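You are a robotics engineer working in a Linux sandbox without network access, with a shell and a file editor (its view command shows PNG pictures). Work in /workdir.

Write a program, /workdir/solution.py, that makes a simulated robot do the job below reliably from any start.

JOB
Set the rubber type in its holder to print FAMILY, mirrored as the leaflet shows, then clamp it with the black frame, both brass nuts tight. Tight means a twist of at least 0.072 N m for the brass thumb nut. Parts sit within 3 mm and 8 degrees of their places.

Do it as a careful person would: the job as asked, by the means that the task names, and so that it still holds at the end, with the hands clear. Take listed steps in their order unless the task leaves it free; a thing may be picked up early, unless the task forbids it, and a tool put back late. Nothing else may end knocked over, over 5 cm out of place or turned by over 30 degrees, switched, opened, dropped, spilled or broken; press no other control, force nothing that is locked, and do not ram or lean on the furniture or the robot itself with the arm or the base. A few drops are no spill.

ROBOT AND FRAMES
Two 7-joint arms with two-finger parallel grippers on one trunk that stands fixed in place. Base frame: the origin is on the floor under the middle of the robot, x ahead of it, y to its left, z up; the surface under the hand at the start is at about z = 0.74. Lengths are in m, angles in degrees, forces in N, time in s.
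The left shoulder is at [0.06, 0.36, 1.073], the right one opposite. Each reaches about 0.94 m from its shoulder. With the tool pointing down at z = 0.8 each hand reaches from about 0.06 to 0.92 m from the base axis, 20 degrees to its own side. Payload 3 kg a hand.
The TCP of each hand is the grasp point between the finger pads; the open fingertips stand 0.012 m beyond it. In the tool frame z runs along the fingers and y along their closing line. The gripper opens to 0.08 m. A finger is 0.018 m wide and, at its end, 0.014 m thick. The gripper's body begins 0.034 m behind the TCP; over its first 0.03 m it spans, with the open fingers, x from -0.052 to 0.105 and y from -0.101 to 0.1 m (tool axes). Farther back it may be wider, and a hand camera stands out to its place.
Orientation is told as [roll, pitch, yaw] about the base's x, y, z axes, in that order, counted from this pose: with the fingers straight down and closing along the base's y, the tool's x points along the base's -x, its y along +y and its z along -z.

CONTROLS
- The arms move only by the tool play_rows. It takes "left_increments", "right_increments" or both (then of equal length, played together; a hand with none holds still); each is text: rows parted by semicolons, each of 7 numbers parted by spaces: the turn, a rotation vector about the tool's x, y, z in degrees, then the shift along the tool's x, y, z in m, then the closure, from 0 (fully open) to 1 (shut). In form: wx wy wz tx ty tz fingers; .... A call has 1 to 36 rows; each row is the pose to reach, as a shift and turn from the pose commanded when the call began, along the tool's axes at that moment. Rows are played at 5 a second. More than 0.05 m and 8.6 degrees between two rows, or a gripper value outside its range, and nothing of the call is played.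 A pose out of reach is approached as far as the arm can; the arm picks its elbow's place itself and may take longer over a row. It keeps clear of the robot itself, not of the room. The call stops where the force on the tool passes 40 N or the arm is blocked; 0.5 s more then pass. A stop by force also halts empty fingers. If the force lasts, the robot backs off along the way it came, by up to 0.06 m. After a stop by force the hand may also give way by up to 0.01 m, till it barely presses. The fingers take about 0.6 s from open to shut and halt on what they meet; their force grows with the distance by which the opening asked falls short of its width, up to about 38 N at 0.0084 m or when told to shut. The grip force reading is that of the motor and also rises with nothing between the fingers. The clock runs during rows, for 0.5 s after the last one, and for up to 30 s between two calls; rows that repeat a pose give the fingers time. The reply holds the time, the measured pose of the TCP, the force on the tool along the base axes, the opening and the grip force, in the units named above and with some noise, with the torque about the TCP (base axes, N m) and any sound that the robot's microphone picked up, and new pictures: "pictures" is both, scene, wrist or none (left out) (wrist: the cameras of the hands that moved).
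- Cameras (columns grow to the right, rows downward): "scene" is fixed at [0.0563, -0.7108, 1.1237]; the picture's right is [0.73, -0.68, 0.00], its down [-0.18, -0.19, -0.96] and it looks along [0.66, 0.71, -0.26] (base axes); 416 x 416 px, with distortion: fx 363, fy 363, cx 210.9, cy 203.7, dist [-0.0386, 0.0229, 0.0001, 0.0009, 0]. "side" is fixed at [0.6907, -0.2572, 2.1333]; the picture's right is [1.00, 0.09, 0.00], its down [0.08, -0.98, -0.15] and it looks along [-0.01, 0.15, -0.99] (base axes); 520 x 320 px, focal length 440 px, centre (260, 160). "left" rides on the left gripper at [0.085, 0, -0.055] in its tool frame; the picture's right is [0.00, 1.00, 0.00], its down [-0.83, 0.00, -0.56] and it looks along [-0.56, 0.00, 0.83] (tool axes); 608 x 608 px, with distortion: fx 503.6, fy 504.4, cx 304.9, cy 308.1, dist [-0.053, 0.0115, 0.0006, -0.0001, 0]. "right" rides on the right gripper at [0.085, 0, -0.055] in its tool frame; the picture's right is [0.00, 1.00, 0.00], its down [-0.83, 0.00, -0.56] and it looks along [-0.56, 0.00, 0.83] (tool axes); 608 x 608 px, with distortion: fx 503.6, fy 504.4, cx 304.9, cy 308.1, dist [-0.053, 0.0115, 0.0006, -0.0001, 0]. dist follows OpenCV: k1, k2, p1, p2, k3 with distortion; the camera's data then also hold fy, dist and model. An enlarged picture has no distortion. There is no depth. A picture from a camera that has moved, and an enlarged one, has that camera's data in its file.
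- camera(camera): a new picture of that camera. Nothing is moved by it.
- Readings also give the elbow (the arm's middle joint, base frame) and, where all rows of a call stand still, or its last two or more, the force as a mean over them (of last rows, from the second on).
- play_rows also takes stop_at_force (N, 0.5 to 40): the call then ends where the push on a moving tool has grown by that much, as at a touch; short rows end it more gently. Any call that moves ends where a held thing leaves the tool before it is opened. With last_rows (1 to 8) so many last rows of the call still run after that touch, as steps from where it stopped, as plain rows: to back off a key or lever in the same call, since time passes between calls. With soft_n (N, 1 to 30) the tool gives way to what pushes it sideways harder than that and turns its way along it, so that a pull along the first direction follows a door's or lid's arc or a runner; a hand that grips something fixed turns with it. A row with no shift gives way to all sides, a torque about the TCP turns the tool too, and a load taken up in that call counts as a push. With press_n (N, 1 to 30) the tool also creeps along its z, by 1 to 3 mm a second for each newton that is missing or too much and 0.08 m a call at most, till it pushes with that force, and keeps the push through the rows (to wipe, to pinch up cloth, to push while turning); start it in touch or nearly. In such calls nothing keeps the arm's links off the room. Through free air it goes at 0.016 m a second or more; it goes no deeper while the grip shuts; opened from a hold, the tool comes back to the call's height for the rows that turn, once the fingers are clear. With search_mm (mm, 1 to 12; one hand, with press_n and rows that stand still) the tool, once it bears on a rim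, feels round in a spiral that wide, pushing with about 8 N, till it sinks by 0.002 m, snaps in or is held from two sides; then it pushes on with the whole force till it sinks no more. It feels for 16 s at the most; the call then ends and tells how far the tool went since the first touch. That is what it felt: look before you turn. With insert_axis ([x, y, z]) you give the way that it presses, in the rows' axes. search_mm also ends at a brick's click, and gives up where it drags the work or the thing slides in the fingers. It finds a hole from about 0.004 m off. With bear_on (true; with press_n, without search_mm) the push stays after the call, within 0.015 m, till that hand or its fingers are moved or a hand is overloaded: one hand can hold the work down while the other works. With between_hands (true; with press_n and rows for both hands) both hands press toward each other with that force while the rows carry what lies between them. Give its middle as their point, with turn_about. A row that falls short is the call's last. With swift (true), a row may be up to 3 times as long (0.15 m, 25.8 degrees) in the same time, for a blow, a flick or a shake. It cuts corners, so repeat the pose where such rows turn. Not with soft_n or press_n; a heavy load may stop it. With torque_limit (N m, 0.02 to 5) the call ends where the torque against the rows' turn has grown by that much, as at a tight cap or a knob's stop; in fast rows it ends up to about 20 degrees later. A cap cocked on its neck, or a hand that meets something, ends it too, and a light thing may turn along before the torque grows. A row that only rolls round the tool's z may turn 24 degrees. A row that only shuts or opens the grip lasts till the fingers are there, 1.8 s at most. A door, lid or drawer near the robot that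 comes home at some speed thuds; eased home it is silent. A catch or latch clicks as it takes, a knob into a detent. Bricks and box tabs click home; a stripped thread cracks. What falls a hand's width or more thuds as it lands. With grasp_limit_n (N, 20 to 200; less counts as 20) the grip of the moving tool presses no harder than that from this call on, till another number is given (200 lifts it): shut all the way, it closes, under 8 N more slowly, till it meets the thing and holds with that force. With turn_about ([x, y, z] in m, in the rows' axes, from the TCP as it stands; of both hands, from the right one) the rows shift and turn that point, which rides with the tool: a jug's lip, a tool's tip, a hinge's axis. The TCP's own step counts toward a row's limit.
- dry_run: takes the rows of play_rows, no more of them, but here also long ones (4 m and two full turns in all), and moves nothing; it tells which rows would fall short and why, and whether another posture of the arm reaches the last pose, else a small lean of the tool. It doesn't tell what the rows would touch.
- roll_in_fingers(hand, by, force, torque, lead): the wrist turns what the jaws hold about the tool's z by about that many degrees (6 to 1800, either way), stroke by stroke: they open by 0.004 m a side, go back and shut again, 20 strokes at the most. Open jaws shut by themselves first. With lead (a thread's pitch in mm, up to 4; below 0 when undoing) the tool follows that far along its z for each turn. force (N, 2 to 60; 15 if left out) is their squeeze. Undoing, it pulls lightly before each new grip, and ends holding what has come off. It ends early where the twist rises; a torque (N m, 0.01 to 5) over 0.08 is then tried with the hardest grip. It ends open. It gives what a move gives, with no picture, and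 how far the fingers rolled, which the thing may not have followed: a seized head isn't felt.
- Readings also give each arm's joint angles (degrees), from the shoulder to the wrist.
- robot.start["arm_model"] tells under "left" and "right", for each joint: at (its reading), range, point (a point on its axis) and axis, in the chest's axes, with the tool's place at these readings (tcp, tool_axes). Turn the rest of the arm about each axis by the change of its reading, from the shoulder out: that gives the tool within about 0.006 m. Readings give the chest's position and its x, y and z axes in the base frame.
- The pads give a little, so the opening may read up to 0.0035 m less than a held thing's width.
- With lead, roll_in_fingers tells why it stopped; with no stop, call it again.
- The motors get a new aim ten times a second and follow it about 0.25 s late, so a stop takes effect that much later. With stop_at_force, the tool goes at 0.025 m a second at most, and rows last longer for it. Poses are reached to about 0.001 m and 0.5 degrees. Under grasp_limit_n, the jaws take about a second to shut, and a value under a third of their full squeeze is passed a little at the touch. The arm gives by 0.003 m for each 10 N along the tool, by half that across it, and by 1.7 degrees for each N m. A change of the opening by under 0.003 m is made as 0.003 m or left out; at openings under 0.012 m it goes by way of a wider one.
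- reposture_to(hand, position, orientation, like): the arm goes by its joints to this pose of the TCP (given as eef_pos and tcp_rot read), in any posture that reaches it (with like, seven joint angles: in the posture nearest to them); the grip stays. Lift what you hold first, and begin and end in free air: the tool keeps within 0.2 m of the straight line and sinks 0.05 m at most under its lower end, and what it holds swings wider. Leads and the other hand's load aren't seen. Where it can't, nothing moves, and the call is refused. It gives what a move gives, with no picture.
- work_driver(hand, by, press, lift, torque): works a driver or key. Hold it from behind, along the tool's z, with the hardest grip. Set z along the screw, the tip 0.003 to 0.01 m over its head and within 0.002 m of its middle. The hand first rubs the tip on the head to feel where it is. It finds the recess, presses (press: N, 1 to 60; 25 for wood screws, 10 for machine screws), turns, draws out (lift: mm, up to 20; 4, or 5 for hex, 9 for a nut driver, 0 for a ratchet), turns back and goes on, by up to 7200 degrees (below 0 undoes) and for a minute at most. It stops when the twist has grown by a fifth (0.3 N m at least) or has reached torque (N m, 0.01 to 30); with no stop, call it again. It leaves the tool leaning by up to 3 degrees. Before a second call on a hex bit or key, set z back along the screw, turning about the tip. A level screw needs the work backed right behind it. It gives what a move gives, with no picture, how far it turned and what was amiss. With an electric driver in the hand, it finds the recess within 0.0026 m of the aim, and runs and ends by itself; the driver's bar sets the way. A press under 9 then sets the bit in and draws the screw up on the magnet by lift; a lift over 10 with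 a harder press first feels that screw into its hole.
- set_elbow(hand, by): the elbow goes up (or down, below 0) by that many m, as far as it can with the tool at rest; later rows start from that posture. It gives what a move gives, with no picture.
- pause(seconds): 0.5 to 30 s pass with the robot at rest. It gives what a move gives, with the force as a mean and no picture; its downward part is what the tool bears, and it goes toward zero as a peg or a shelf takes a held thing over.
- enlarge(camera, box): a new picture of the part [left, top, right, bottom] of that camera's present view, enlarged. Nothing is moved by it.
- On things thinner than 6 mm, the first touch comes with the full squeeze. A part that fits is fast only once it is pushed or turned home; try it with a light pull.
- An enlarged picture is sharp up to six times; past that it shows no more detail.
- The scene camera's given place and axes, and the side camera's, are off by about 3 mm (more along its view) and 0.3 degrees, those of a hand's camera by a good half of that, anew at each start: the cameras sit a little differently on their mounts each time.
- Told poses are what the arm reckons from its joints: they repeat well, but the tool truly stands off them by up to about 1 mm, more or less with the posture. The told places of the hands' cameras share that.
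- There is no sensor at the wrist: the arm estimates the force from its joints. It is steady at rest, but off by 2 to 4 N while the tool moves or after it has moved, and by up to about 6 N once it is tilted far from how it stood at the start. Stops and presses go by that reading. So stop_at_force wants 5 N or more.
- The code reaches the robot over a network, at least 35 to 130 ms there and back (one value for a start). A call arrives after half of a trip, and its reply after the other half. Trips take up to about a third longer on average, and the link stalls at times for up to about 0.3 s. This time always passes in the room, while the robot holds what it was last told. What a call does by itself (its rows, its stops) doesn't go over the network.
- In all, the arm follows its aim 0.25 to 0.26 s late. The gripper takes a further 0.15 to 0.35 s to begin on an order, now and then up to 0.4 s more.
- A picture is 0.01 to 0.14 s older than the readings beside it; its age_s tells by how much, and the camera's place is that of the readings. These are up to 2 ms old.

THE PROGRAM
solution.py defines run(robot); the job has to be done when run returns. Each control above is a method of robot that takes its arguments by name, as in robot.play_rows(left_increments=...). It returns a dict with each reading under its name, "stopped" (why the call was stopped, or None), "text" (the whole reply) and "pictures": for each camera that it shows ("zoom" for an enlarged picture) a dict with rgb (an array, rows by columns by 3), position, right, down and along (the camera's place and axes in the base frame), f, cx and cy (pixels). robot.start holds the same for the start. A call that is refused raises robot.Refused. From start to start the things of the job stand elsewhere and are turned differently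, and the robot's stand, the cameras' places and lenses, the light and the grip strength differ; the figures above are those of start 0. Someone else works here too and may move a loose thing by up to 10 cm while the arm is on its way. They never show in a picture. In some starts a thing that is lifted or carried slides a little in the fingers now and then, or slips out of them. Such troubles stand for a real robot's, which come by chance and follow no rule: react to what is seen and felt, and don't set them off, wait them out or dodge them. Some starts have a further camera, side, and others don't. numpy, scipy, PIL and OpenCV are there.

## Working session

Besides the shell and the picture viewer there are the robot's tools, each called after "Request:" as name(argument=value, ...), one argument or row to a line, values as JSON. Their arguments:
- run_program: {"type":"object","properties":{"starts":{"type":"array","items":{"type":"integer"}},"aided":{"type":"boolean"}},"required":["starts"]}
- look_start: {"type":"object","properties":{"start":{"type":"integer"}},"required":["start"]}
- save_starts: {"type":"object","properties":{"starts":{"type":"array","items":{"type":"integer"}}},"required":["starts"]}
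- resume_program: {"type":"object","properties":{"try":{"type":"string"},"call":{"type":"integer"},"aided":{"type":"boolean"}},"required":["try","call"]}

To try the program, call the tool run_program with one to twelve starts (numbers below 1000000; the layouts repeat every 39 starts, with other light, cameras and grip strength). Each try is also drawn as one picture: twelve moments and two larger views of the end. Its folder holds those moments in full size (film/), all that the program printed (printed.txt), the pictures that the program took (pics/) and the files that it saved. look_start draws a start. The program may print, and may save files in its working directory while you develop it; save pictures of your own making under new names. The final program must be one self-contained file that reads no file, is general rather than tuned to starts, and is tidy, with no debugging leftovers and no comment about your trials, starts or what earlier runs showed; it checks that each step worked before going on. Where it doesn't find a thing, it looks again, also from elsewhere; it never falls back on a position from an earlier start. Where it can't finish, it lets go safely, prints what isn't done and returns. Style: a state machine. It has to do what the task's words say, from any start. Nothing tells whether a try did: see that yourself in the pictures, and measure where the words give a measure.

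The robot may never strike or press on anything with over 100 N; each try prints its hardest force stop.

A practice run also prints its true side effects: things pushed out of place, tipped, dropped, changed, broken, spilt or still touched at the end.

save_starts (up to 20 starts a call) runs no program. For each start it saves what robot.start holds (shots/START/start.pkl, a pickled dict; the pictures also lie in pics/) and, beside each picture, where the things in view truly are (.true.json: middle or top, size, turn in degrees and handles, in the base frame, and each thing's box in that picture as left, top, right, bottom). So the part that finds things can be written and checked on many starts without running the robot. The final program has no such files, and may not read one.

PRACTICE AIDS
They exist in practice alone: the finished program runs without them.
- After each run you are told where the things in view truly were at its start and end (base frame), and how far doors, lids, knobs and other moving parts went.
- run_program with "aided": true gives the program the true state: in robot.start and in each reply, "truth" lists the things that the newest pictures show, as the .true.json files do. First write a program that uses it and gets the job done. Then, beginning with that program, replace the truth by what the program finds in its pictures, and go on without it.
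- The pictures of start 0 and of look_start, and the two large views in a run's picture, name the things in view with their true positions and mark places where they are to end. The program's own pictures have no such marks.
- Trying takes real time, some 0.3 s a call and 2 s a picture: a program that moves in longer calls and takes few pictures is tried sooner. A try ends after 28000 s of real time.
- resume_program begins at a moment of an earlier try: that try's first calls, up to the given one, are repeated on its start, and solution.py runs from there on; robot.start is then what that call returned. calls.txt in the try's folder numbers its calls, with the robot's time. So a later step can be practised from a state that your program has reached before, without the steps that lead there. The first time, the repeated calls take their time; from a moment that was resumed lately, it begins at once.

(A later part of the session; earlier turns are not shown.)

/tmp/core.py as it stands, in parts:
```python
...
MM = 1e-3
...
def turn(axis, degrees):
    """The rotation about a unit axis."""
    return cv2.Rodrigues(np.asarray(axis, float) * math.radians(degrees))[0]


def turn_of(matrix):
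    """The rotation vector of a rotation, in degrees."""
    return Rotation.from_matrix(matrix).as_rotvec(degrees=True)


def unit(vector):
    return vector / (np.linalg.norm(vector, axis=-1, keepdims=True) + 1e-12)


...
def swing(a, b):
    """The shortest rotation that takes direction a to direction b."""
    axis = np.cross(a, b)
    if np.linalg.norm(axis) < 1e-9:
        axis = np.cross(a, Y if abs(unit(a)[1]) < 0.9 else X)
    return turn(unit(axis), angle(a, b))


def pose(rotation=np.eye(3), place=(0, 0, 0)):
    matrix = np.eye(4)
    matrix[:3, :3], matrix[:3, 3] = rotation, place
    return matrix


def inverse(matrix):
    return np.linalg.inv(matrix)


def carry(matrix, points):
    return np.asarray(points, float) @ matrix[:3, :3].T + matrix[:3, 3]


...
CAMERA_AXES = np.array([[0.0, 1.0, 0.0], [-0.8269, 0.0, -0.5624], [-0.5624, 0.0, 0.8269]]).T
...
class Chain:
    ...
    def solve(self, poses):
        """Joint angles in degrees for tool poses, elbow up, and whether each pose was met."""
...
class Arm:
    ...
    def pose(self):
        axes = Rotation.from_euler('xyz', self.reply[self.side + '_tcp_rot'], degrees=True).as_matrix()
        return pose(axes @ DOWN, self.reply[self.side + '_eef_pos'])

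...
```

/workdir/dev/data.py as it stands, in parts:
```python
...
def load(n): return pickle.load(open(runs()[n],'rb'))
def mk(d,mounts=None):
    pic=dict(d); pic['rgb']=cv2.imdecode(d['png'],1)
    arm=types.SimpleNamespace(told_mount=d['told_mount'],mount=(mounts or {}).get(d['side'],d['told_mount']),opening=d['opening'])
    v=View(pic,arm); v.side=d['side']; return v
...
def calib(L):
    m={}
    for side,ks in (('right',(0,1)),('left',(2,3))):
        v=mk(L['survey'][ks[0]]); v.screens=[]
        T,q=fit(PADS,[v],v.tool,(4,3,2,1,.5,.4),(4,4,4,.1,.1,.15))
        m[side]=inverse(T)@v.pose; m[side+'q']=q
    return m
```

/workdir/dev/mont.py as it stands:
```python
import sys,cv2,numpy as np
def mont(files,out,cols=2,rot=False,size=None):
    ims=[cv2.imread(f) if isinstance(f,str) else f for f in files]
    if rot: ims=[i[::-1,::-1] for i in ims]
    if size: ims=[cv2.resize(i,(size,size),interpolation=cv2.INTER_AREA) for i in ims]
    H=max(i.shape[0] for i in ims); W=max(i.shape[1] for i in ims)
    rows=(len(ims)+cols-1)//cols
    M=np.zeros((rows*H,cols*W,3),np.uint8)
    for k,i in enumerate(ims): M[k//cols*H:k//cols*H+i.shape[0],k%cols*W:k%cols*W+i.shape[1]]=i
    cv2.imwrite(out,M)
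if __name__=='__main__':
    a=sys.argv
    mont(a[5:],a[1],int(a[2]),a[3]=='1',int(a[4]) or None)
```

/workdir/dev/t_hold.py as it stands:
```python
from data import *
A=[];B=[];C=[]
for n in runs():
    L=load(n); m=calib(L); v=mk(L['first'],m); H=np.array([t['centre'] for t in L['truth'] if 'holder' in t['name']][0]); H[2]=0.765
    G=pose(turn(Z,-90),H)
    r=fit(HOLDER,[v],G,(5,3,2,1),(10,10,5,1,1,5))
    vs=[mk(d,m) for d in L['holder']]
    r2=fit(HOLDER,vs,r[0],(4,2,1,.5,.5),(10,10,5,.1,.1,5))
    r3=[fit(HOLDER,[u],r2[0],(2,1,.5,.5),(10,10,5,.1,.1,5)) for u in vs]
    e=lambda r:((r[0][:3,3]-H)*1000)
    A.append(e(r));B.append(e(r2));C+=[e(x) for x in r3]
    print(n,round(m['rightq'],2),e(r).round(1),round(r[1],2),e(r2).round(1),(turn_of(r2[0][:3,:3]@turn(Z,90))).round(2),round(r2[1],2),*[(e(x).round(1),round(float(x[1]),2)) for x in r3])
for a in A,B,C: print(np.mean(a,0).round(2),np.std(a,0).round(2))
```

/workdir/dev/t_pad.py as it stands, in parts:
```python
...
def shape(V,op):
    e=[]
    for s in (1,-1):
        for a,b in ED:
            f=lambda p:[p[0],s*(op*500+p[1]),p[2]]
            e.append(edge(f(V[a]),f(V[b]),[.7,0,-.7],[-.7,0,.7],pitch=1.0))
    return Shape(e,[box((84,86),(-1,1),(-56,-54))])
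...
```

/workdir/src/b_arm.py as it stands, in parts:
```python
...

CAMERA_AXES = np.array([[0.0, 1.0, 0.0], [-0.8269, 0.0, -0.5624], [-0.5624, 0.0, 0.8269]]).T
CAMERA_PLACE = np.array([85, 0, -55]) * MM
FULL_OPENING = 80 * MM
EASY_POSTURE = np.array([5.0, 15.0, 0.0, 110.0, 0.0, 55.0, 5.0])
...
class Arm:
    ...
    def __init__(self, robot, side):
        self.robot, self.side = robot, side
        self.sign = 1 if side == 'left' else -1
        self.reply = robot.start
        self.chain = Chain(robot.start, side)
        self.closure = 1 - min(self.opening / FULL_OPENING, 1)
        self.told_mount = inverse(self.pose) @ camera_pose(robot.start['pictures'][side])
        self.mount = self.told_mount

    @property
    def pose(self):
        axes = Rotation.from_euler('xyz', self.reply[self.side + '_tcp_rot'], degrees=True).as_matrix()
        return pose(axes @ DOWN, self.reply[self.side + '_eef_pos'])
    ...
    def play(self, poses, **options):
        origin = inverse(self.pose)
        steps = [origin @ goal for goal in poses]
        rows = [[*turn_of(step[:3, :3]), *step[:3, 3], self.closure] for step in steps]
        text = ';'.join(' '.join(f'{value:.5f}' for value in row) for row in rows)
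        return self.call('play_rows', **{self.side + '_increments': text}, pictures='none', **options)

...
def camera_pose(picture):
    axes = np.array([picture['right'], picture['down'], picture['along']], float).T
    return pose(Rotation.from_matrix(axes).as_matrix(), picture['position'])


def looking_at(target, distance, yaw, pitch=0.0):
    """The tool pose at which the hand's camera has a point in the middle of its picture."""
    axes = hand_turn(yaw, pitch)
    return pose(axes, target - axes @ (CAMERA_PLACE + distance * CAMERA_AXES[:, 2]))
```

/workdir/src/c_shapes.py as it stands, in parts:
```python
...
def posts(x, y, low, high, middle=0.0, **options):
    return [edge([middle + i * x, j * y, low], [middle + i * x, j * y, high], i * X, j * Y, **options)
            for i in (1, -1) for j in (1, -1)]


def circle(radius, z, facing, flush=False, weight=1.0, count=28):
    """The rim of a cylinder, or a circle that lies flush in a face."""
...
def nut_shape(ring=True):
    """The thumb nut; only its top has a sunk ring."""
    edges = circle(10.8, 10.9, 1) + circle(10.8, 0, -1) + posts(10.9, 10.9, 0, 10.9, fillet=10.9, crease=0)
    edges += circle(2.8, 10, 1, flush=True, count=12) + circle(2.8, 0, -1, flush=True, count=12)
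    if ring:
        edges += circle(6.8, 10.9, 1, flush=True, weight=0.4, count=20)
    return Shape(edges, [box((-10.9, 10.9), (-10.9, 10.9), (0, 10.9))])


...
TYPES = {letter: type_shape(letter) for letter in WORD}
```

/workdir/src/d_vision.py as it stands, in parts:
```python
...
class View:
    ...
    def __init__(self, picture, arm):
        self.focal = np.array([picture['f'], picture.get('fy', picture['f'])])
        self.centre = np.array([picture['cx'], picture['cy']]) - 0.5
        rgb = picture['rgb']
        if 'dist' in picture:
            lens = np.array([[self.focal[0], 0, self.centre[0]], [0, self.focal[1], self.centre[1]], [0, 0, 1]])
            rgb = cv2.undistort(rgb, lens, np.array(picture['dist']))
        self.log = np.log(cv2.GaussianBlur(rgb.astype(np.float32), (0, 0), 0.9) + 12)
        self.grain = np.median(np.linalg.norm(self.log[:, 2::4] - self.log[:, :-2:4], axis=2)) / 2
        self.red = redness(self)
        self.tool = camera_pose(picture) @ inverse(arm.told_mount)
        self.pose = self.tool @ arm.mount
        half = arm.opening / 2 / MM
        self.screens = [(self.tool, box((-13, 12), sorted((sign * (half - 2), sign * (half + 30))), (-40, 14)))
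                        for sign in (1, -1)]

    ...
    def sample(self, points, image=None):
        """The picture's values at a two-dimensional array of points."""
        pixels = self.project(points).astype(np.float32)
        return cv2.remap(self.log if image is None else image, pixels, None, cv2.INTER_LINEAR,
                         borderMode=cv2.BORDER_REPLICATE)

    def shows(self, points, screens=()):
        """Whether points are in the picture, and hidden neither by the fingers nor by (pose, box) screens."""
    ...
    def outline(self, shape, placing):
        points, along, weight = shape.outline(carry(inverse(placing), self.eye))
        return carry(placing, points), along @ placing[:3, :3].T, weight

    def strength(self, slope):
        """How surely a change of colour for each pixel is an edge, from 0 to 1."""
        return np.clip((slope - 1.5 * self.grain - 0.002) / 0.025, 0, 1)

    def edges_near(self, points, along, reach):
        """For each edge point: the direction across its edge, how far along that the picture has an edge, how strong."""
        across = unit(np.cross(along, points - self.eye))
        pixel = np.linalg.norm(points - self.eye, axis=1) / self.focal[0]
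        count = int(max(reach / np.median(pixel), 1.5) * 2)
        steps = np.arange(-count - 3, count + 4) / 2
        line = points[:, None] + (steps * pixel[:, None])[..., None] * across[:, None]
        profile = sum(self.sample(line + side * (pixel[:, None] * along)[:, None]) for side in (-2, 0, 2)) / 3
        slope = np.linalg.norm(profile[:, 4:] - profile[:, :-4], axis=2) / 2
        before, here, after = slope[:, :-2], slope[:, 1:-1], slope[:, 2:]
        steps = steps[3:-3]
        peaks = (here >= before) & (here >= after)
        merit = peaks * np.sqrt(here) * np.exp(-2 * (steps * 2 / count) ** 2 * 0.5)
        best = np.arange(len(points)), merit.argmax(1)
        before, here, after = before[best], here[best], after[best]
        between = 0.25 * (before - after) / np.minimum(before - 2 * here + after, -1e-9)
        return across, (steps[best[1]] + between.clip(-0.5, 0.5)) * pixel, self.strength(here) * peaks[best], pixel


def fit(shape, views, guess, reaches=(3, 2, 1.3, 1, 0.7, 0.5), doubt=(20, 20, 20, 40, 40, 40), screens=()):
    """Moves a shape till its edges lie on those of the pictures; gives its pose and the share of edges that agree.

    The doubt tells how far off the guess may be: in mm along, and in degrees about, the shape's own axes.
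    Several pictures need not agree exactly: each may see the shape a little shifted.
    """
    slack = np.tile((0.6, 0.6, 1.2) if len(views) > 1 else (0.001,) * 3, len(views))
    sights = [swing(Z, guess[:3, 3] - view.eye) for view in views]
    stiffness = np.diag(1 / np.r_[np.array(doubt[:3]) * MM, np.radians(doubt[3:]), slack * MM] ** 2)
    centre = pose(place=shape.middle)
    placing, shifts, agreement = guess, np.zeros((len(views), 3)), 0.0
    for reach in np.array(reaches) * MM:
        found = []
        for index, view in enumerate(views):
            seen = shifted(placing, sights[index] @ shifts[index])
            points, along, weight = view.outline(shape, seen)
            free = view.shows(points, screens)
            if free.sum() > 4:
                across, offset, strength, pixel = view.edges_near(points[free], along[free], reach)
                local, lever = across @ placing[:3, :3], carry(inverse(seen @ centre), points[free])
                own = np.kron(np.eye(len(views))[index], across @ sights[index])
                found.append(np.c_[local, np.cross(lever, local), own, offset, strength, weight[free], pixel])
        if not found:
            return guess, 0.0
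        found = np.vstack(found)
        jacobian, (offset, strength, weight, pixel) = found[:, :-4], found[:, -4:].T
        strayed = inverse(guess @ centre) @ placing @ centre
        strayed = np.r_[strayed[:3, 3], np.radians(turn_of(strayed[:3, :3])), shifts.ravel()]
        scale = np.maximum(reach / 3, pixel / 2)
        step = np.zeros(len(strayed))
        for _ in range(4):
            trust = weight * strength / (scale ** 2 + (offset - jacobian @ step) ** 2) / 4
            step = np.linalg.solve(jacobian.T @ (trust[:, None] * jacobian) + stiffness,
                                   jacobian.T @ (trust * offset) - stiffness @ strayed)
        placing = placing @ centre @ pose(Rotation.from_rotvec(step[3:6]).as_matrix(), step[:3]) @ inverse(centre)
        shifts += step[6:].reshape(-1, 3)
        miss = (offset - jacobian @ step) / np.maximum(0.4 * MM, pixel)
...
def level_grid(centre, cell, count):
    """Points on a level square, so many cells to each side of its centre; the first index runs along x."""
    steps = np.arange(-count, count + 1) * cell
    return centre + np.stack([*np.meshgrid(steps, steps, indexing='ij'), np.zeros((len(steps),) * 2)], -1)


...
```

View /tmp/m.png

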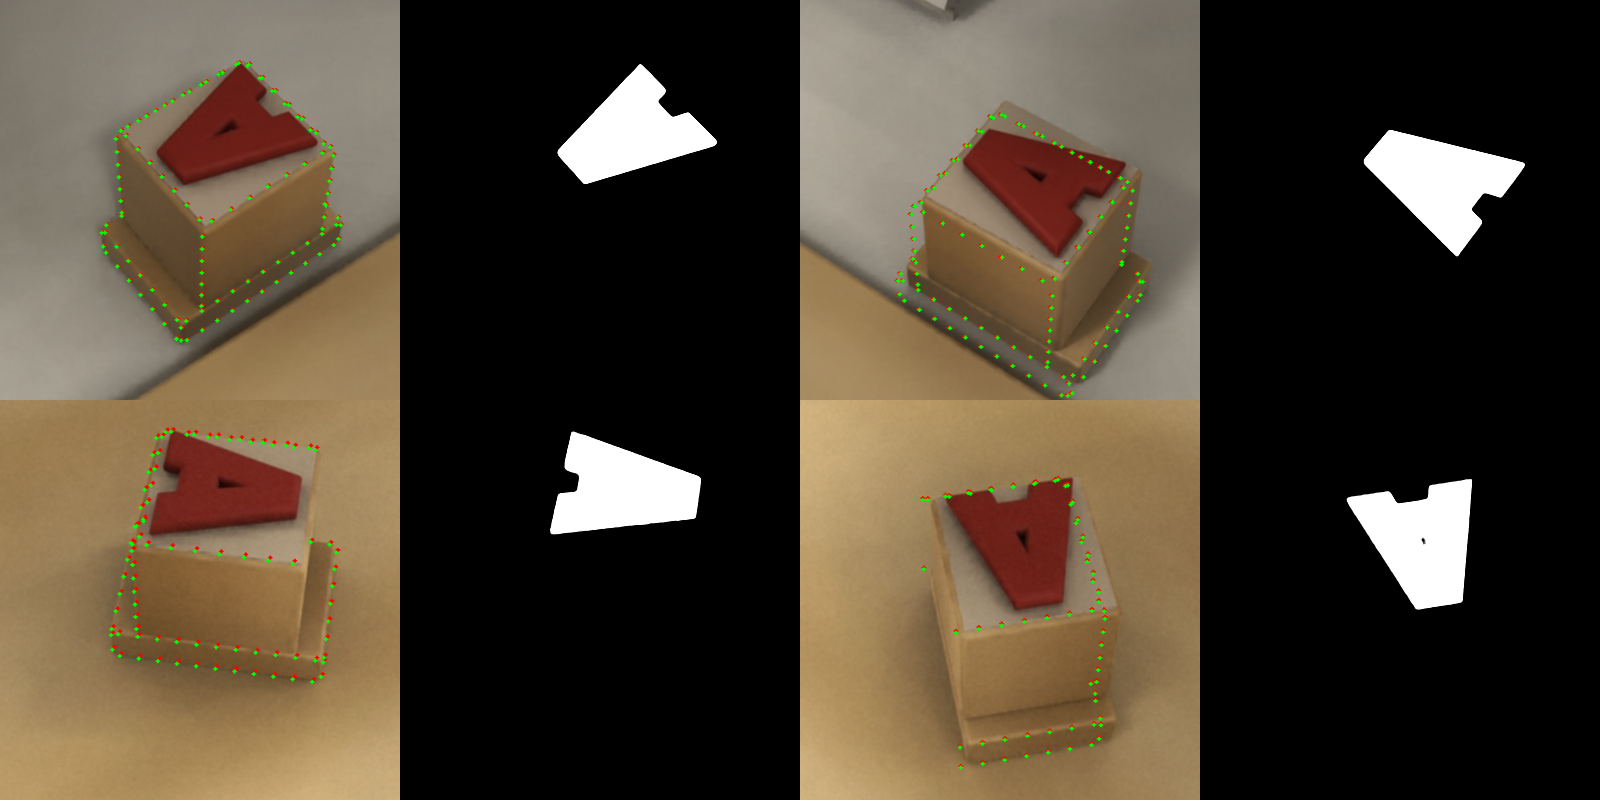

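```bash
cd /workdir/dev; python3 - <<'E'
p='/workdir/src/d_vision.py'; s=open(p).read()
a=s.index('    def edges_near'); b=s.index('def fit(')
s=s[:a]+'''    def profiles(self, points, along, reach):
        """For each edge point: the direction across its edge, a pixel's size there, and the change of colour
        along that direction, in steps of half a pixel."""
        across = unit(np.cross(along, points - self.eye))
        pixel = np.linalg.norm(points - self.eye, axis=1) / self.focal[0]
        count = int(max(reach / np.median(pixel), 1.5) * 2) + 3
        line = points[:, None] + np.outer(pixel, np.arange(-count, count + 1) / 2)[..., None] * across[:, None]
        colour = sum(self.sample(line + side * (pixel[:, None] * along)[:, None]) for side in (-2, 0, 2)) / 3
        return across, pixel, np.linalg.norm(colour[:, 4:] - colour[:, :-4], axis=2) / 2

    def edges_near(self, points, along, reach):
        """For each edge point: the direction across its edge, how far along that an edge lies, and its strength."""
        across, pixel, slope = self.profiles(points, along, reach)
        before, here, after = slope[:, :-2], slope[:, 1:-1], slope[:, 2:]
        count = here.shape[1] // 2
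        peaks = (here >= before) & (here >= after)
        merit = peaks * np.sqrt(here) * np.exp(-np.linspace(-1, 1, 2 * count + 1) ** 2)
        best = np.arange(len(points)), merit.argmax(1)
        before, here, after = before[best], here[best], after[best]
        between = np.clip(0.5 * (before - after) / np.minimum(before - 2 * here + after, -1e-9), -1, 1)
        return across, (best[1] - count + between) / 2 * pixel, self.strength(here) * peaks[best], pixel

    def best_shift(self, shape, placing, reach, screens=()):
        """The shift across the line of sight that lays most of a shape's edges on edges of the picture."""
        points, along, weight = self.outline(shape, placing)
        free = self.shows(points, screens)
        if free.sum() < 5:
            return np.zeros(3)
        across, pixel, slope = self.profiles(points[free], along[free], 1.5 * reach)
        shifts = level_grid(0, reach / 14, 14).reshape(-1, 3) @ swing(Z, points.mean(0) - self.eye).T
        steps = np.round(2 * shifts @ across.T / pixel).astype(int) + slope.shape[1] // 2
        votes = cv2.blur(np.sqrt(slope.clip(0, 0.1)), (5, 1))[np.arange(len(slope)), steps.clip(0, slope.shape[1] - 1)]
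        return shifts[(votes @ weight[free]).argmax()]


'''+s[b:]
s=s.replace("""    for reach in np.array(reaches) * MM:
        found = []
        for index, view in enumerate(views):
""","""    for reach in np.array(reaches) * MM:
        found = []
        for index, view in enumerate(views):
            if reach < 0:
                shifts[index] = view.best_shift(shape, placing, -reach, screens) @ sights[index]
""")
s=s.replace("view.edges_near(points[free], along[free], reach)","view.edges_near(points[free], along[free], reach if reach > 0 else 1.2 * MM)")
s=s.replace("scale = np.maximum(reach / 3, pixel / 2)","scale = np.maximum(max(reach, 0) / 3 or 0.4 * MM, pixel / 2)")
s=s.replace("reaches=(3, 2, 1.3, 1, 0.7, 0.5)","reaches=(3, 2, 1.3, -4, 1, 0.7, 0.5)")
open(p,'w').write(s)
p='/workdir/src/c_shapes.py'; s=open(p).read()
s=s.replace("circle(10.8, 10.9, 1) + circle(10.8, 0, -1) + posts(10.9, 10.9, 0, 10.9, fillet=10.9, crease=0)","circle(10.75, 10.8, 1) + circle(10.6, 0, -1) + posts(10.95, 10.95, 0, 10.9, fillet=10.95, crease=0)")
s=s.replace("circle(2.8, 10, 1, flush","circle(2.9, 10, 1, flush").replace("circle(6.8, 10.9, 1, flush","circle(6.8, 11, 1, flush")
open(p,'w').write(s)
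E
cat > t_x.py <<'E'
from data import *
res=pickle.load(open('/tmp/blk.pkl','rb')); last=None; o={}
for n,ip,l,T,q in res:
    if n!=last: L=load(n); m=calib(L); last=n
    p=L['parts'][ip]; tr=p['truth']
    if tr['tilt']: continue
    c=np.array(tr['centre']); c[2]=0.749 if c[2]>0.76 else 0.74
    for k,d in enumerate(p['views']):
        v=mk(d,m); U,q=fit(TYPES[l],[v],pose(T[:3,:3],c),(-5,1,.7,.5),(5,5,.01,1,1,1))
        o.setdefault((n,d['side']),[[],[]])[k].append(np.r_[(U[:3,3]-c)[:2]*1000,q])
for k,(a,b) in o.items(): print(k,np.mean(a,0).round(1),np.mean(b,0).round(1),len(a),np.std(np.array(a)-b,0)[:2].round(2))
E
python3 t_x.py
```

```text
(1, 'right') [-1.2  0.6  0.9] [0.6 1.  0.9] 1 [0. 0.]
(1, 'left') [-0.2  1.1  0.9] [-1.2 -0.9  0.9] 3 [0.17 0.32]
(25, 'right') [0.  1.4 0.9] [2.7 0.8 0.9] 2 [0.16 0.19]
(25, 'left') [-0.1  1.   0.9] [-0.9 -0.6  0.9] 1 [0. 0.]
(0, 'right') [-1.1  0.5  0.9] [0.9 1.1 0.9] 1 [0. 0.]
(0, 'left') [-0.3  0.6  0.9] [-0.5 -1.7  0.9] 3 [0.22 0.32]
(10, 'right') [-1.3 -1.3  0.9] [-0.9 -0.8  0.9] 3 [0.13 0.17]
(10, 'left') [-0.8  1.4  0.9] [ 0.1 -0.1  0.9] 2 [0.05 0.33]
(14, 'right') [-0.5 -1.1  0.9] [ 1.  -0.1  0.9] 2 [0.14 0.16]
(14, 'left') [-0.1  0.3  0.9] [ 0.8 -0.8  0.9] 2 [0.16 0.01]
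(15, 'left') [0.2 0.2 0.9] [-0.2  0.5  1. ] 1 [0. 0.]
(19, 'right') [-2.   1.2  0.9] [-0.8 -1.4  0.9] 3 [0.22 0.06]
(19, 'left') [0.3 0.5 0.9] [-0.3 -0.1  0.9] 2 [0.3  0.16]
(21, 'right') [-2.   0.3  0.9] [-0.7 -1.4  0.9] 3 [0.1  0.13]
(21, 'left') [-0.4  1.   0.9] [-1.7 -0.5  0.9] 3 [0.27 0.27]
(22, 'right') [-1.4  0.9  0.9] [0.2 1.  0.9] 3 [0.35 0.08]
(22, 'left') [0.3 1.3 0.9] [ 0.5 -0.   0.9] 3 [0.15 0.07]
(23, 'right') [-0.5 -0.9  0.9] [ 0.1 -0.1  0.9] 1 [0. 0.]
(23, 'left') [-0.3  0.7  0.9] [0.5 0.  0.9] 3 [0.07 0.07]
(3, 'right') [1.  1.2 0.9] [-0.4 -0.5  0.9] 2 [0.08 0.38]
(3, 'left') [-0.9 -0.   0.9] [-1.3  0.4  0.9] 2 [0.26 0.09]
(4, 'right') [-0.3  0.8  0.9] [0.3 2.  0.9] 2 [0.18 0.04]
(4, 'left') [0.4 0.4 0.9] [ 1.1 -0.2  0.9] 2 [0.21 0.49]
(5, 'right') [-1.1  1.2  0.9] [0.7 0.2 0.9] 2 [0.22 0.04]
(5, 'left') [1.2 0.3 0.9] [-0.  -0.5  0.9] 2 [0.13 0.17]
(9, 'right') [ 0.4 -0.3  0.9] [-1.1  0.2  0.9] 3 [0.1  0.13]
(9, 'left') [-1.1  0.8  0.9] [0.2 1.4 0.9] 2 [0.18 0.02]
```

```bash
cd /workdir/dev; cat > t_x.py <<'E'
from data import *
res=pickle.load(open('/tmp/blk.pkl','rb')); last=None; o={}; M={}
for n,ip,l,T,q in res:
    if n!=last: L=load(n); m=calib(L); last=n
    p=L['parts'][ip]; tr=p['truth']
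    if tr['tilt']: continue
    c=np.array(tr['centre']); c[2]=0.749 if c[2]>0.76 else 0.74
    side=p['views'][0]['side']; e=[]
    for k,d in enumerate(p['views']):
        v=mk(d); U,q=fit(TYPES[l],[v],pose(T[:3,:3],c),(-7,1,.7,.5),(5,5,.01,1,1,1))
        e.append(((U[:3,3]-c)[:2]*1000,v.tool[:2,:2]))
    off=np.linalg.solve(e[1][1]-e[0][1],e[0][0]-e[1][0])
    o.setdefault((n,side),[]).append(off)
    dm=(m[side][:3,3]-d['told_mount'][:3,3])*1000; al=CAMERA_AXES[:,2]
    M[n,side]=((dm-al*dm[2]/al[2])[:2],turn_of(m[side][:3,:3]@d['told_mount'][:3,:3].T),d['told_mount'][:3,3]*1000-[85,0,-55],turn_of(d['told_mount'][:3,:3]@CAMERA_AXES.T))
A=np.array([np.r_[np.mean(o[k],0),M[k][0]] for k in o])
for k,a in zip(o,A): print(k,'needed',a[:2].round(1),'pads',a[2:].round(1),M[k][1].round(2),'told',M[k][2].round(1),M[k][3].round(2))
print('sd needed',A[:,:2].std(0),'sd resid',(A[:,:2]-A[:,2:]).std(0),'mean',(A[:,:2]-A[:,2:]).mean(0),np.corrcoef(A[:,0],A[:,2])[0,1],np.corrcoef(A[:,1],A[:,3])[0,1])
E
python3 t_x.py
```

```text
(1, 'right') needed [ 1.5 -0. ] pads [ 1.2 -1.2] [-0.06  0.    0.1 ] told [0.3 1.7 0. ] [0.09 0.05 0.02]
(1, 'left') needed [-0.2 -0.4] pads [1.7 0.3] [ 0.01  0.   -0.04] told [-1.5 -0.6  0.9] [0.08 0.07 0.08]
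(25, 'right') needed [-0.2  0.2] pads [ 0.2 -2. ] [-0.06  0.01  0.11] told [-0.3  1.7 -0.4] [-0.05 -0.11 -0.09]
(25, 'left') needed [ 0.7 -0.3] pads [1.9 0.4] [-0.02  0.01  0.04] told [-0.8 -0.9  0.7] [-0.04 -0.09 -0.08]
(0, 'right') needed [ 0.7 -1.1] pads [ 0.1 -2.6] [ 0.08  0.01 -0.09] told [ 0.7  1.6 -0.2] [-0.06  0.    0.02]
(0, 'left') needed [-1.4  1.6] pads [0.7 1.8] [ 0.05  0.   -0.09] told [-1.1 -0.4  0.8] [-0.05  0.03  0.05]
(10, 'right') needed [-1.9 -1.4] pads [-2.3 -1.7] [-0.   -0.01  0.01] told [ 1.3  0.3 -0.8] [-0.09  0.05  0.01]
(10, 'left') needed [-2.8 -0.1] pads [-1.4 -1.1] [ 0.06  0.   -0.07] told [-0.7  0.8  0.9] [-0.04  0.05 -0.  ]
(14, 'right') needed [0.1 0.3] pads [-0.8 -1.2] [-0.03  0.01  0.05] told [ 1.4  1.3 -0.1] [-0.01 -0.09  0.04]
(14, 'left') needed [-0.7  1.2] pads [0.3 0.2] [ 0.02  0.01 -0.06] told [-1.   0.5  1. ] [-0.03 -0.04  0.01]
(15, 'left') needed [-1.8 -0.3] pads [-2.   0.6] [-0.01 -0.    0.04] told [ 1.1 -0.8  0.5] [-0.01 -0.05 -0.02]
(19, 'right') needed [-0.6  0.4] pads [ 2.  -0.3] [-0.09 -0.    0.15] told [-1.1  1.1 -0.4] [0.09 0.05 0.04]
(19, 'left') needed [0.5 1.3] pads [1.  1.5] [-0.08  0.    0.1 ] told [-0.2 -0.7  0.8] [ 0.06 -0.04  0.02]
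(21, 'right') needed [ 1.2 -2. ] pads [ 2.4 -3.1] [ 0.04  0.01 -0.01] told [-0.4  1.6 -0.1] [ 0.01  0.1  -0.02]
(21, 'left') needed [0.5 0.3] pads [1.5 1.3] [-0.01  0.    0.01] told [-0.7 -1.   0.5] [-0.03  0.14 -0.05]
(22, 'right') needed [0.6 2.6] pads [0.  1.5] [0.   0.01 0.03] told [ 0.8  1.1 -0.4] [-0.1  -0.03 -0.03]
(22, 'left') needed [-1.2 -0.5] pads [-0.1 -0.6] [ 0.07 -0.   -0.06] told [-0.9  0.   0.3] [-0.11  0.03  0.02]
(23, 'right') needed [ 1.7 -1.4] pads [ 0.9 -2. ] [-0.01  0.01  0.03] told [1.  0.7 0.1] [-0.06  0.03  0.02]
(23, 'left') needed [-1.5 -0.8] pads [-0.9 -1.4] [-0.05  0.01  0.1 ] told [-0.9  0.3  0.9] [-0.06  0.07 -0.07]
(3, 'right') needed [-0.4 -0.8] pads [1.2 0.3] [0.   0.   0.01] told [-1.5 -0.9 -0. ] [ 0.01  0.   -0.03]
(3, 'left') needed [-2.4  0.9] pads [-2.8  1.2] [ 0.04 -0.   -0.08] told [ 1.  -0.5  0.6] [ 0.01  0.04 -0.02]
(4, 'right') needed [1.3 1.8] pads [-0.3  1.4] [-0.09  0.01  0.13] told [ 1.3  0.3 -0.2] [-0.01 -0.02  0.02]
(4, 'left') needed [2.3 1.8] pads [2.6 1.3] [-0.07  0.01  0.1 ] told [-0.4  0.7  1. ] [ 0.01 -0.02 -0.05]
(5, 'right') needed [1.5 0.7] pads [ 2.3 -0.5] [-0.08  0.01  0.13] told [-0.3  1.2 -0.1] [-0.03 -0.06 -0.07]
(5, 'left') needed [-1.4  0.9] pads [-0.6  2.3] [ 0.04  0.01 -0.04] told [-0.6 -1.1  0.9] [-0.03 -0.09  0.03]
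(9, 'right') needed [-0.9  0. ] pads [-1.2  1.2] [ 0.06  0.   -0.06] told [ 1.4 -1.3 -0.2] [-0.02 -0.07 -0.02]
(9, 'left') needed [-0.9  0.1] pads [-1.  -0.9] [-0.04  0.01  0.09] told [0.5 1.3 1. ] [-0.03 -0.05  0.02]
sd needed [1.32496676 1.07734802] sd resid [0.99808209 0.9384429 ] mean [-0.45751517  0.30813799] 0.7497756876238846 0.7623462281205506
```

```bash
cd /workdir/dev; python3 - <<'E'
p='/workdir/src/b_arm.py'; s=open(p).read()
s=s.replace("""CAMERA_AXES = np.array([[0.0, 1.0, 0.0], [-0.8269, 0.0, -0.5624], [-0.5624, 0.0, 0.8269]]).T
CAMERA_PLACE = np.array([85, 0, -55]) * MM
""","""MOUNT = pose(turn(Y, -34.22) @ turn(Z, 90), np.array([85, 0, -55]) * MM)
""")
s=s.replace("""        self.told_mount = inverse(self.pose) @ camera_pose(robot.start['pictures'][side])
        self.mount = self.told_mount

    @property
    def pose(self):
""","""        self.offset = inverse(self.told_pose) @ camera_pose(robot.start['pictures'][side]) @ inverse(MOUNT)
        self.mount = MOUNT

    @property
    def pose(self):
        \"\"\"The pose of the point between the pads, which stands a little off the one that the arm tells.\"\"\"
        return self.told_pose @ self.offset

    @property
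    def told_pose(self):
""")
s=s.replace("""        origin = inverse(self.pose)
        steps = [origin @ goal for goal in poses]""","""        steps = [inverse(self.told_pose) @ goal @ inverse(self.offset) for goal in poses]""")
s=s.replace("target - axes @ (CAMERA_PLACE + distance * CAMERA_AXES[:, 2])","target - axes @ carry(MOUNT, distance * Z)")
open(p,'w').write(s)
p='/workdir/src/d_vision.py'; s=open(p).read()
s=s.replace("inverse(arm.told_mount)","inverse(MOUNT)")
open(p,'w').write(s)
p='data.py'; s=open(p).read()
s=s.replace("get(d['side'],d['told_mount'])","get(d['side'],MOUNT)")
open(p,'w').write(s)
E
cat > t_x.py <<'E'
from data import *
print(MOUNT.round(4))
res=pickle.load(open('/tmp/blk.pkl','rb')); last=None; o={}
for n,ip,l,T,q in res:
    if n!=last: L=load(n); m=calib(L); last=n
    p=L['parts'][ip]; tr=p['truth']
    if tr['tilt']: continue
    c=np.array(tr['centre']); c[2]=0.749 if c[2]>0.76 else 0.74
    for k,d in enumerate(p['views']):
        v=mk(d,m); U,q=fit(TYPES[l],[v],pose(T[:3,:3],c),(-5,1,.7,.5),(5,5,.01,1,1,1))
        o.setdefault((n,d['side']),[[],[]])[k].append(np.r_[(U[:3,3]-c)[:2]*1000,q])
A=np.array([np.r_[np.mean(a,0)[:2],np.mean(b,0)[:2]] for a,b in o.values()])
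print(A.mean(0),A.std(0),(A[:,:2]-A[:,2:]).mean(0),(A[:,:2]-A[:,2:]).std(0))
E
python3 t_x.py; python3 t_hold.py | tail -17 | cut -c1-150
```

```text
[[ 0.     -0.8269 -0.5624  0.085 ]
 [ 1.      0.      0.      0.    ]
 [ 0.     -0.5624  0.8269 -0.055 ]
 [ 0.      0.      0.      1.    ]]
[-0.37345334  0.88446125 -0.37283436  0.13539956] [0.94773704 0.99146491 0.9843651  1.25557182] [-6.18984537e-04  7.49061688e-01] [0.25424216 0.53470809]
1 0.99 [-1.   1.1  0.9] 0.94 [-0.7  1.9  0.3] [-0.35  0.1  -0.09] 0.86 (array([-0.9,  1.9,  0.1]), 0.87) (array([-0.5,  1.8,  0.6]), 0.86)
25 0.98 [3.5 1.4 1.3] 0.94 [2.3 2.8 2.3] [-0.35 -0.16 -0.22] 0.83 (array([2.3, 2.4, 0.8]), 0.87) (array([3. , 3.4, 1.9]), 0.87)
0 0.99 [-1.6  2.6  1.3] 0.92 [-0.5  2.4  0.4] [ 0.18 -0.66 -0.03] 0.89 (array([-0.6,  2.6,  0.3]), 0.89) (array([-0.5,  2.3,  0.6]), 0.9)
10 0.98 [-2.1 -1.3  2.1] 0.91 [-0.9 -0.6  0. ] [-0.55 -0.57 -0.22] 0.86 (array([-0.9, -0.6, -0.4]), 0.86) (array([-1. , -0.8,  0.6]), 0.87)
14 0.99 [-0.4  0.3  1.6] 0.96 [-0.2  0.5  0.7] [ 0.23 -0.16 -0.06] 0.86 (array([-0.4,  0.6,  1. ]), 0.89) (array([0.1, 0.5, 0.4]), 0.85)
15 0.99 [ 2.1 -0.3  1.9] 0.94 [ 2.4 -0.9  0.6] [-0.06  0.02 -0.08] 0.85 (array([ 2.3, -0.6,  0.7]), 0.86) (array([ 2.5, -1.2,  1. ]), 0.84)
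19 0.99 [-0.3  0.7  0.1] 0.89 [ 0.8  0.9 -1. ] [-0.44 -0.24 -0.05] 0.85 (array([ 0.8,  1.1, -1. ]), 0.85) (array([ 0.7,  0.6, -0.6]), 0.85)
21 0.98 [-1.2  1.6 -0.1] 0.93 [ 0.1  0.9 -0.7] [-0.04 -0.08 -0.  ] 0.88 (array([ 0.5,  0.9, -0.8]), 0.88) (array([-0.4,  0.8, -0.6]), 0.87)
22 0.99 [-1.4  2.8  1.6] 0.9 [-0.6  2.2  0.6] [-0.   -0.1   0.06] 0.86 (array([-0.2,  2. ,  0.1]), 0.88) (array([-0.9,  2.2,  0.9]), 0.85)
23 0.99 [-0.7  0.1  1.5] 0.94 [-0.7  0.1  0.4] [-0.27 -0.11 -0.22] 0.84 (array([-0.9,  0.2,  0.1]), 0.84) (array([-0.5, -0.1,  0.8]), 0.85)
3 0.99 [2.  0.1 1.2] 0.96 [ 1.8 -0.3  0.6] [ 0.46 -0.05  0.28] 0.84 (array([ 2.1, -0.4,  0.8]), 0.87) (array([1.5, 0.1, 0. ]), 0.83)
4 0.99 [-0.5  1.1  1.6] 0.94 [-0.8  1.3  0.9] [ 0.39 -0.26  0.23] 0.86 (array([-1. ,  1.1,  1.1]), 0.89) (array([-0.4,  1.6,  0.4]), 0.84)
5 0.98 [0.4 1.9 1.4] 0.93 [0.4 1.8 0.3] [-0.24 -0.47  0.02] 0.89 (array([ 0.4,  1.7, -0. ]), 0.88) (array([0.4, 1.7, 0.6]), 0.89)
9 0.99 [-1.7 -0.6  2.1] 0.91 [-0.9 -1.   0.4] [-0.23 -0.15 -0.09] 0.82 (array([-0.8, -0.6,  0.2]), 0.81) (array([-1.1, -1.5,  1.1]), 0.84)
[-0.21  0.82  1.31] [1.6  1.15 0.64]
[0.18 0.87 0.42] [1.15 1.21 0.73]
[0.2  0.85 0.38] [1.21 1.25 0.64]
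```

```bash
cd /workdir/dev; cat > t_x.py <<'E'
from data import *
ims=[]
for n in (0,9,10,19,5,3):
    L=load(n); m=calib(L); H=np.array([t['centre'] for t in L['truth'] if 'holder' in t['name']][0])
    for k in (2,0):
        v=mk(L['survey'][k],m); g=level_grid(np.array([H[0]+0.04,H[1]+(0.2 if k else -0.2),0.755]),1.2*MM,200)
        f=v.sample(g); im=np.clip(np.exp(f)-12,0,255).astype(np.uint8)[::-1,::-1,::-1]
        R,G,B=f.transpose(2,0,1)
        c=np.dstack([(G-B)*200,(R-G)*300,G*0]).clip(0,255).astype(np.uint8)[::-1,::-1]
        ims+=[im[:330],c[:330]]
mont(ims,'/tmp/m.png',4)
E
python3 t_x.py
```

```text
(no output)
```

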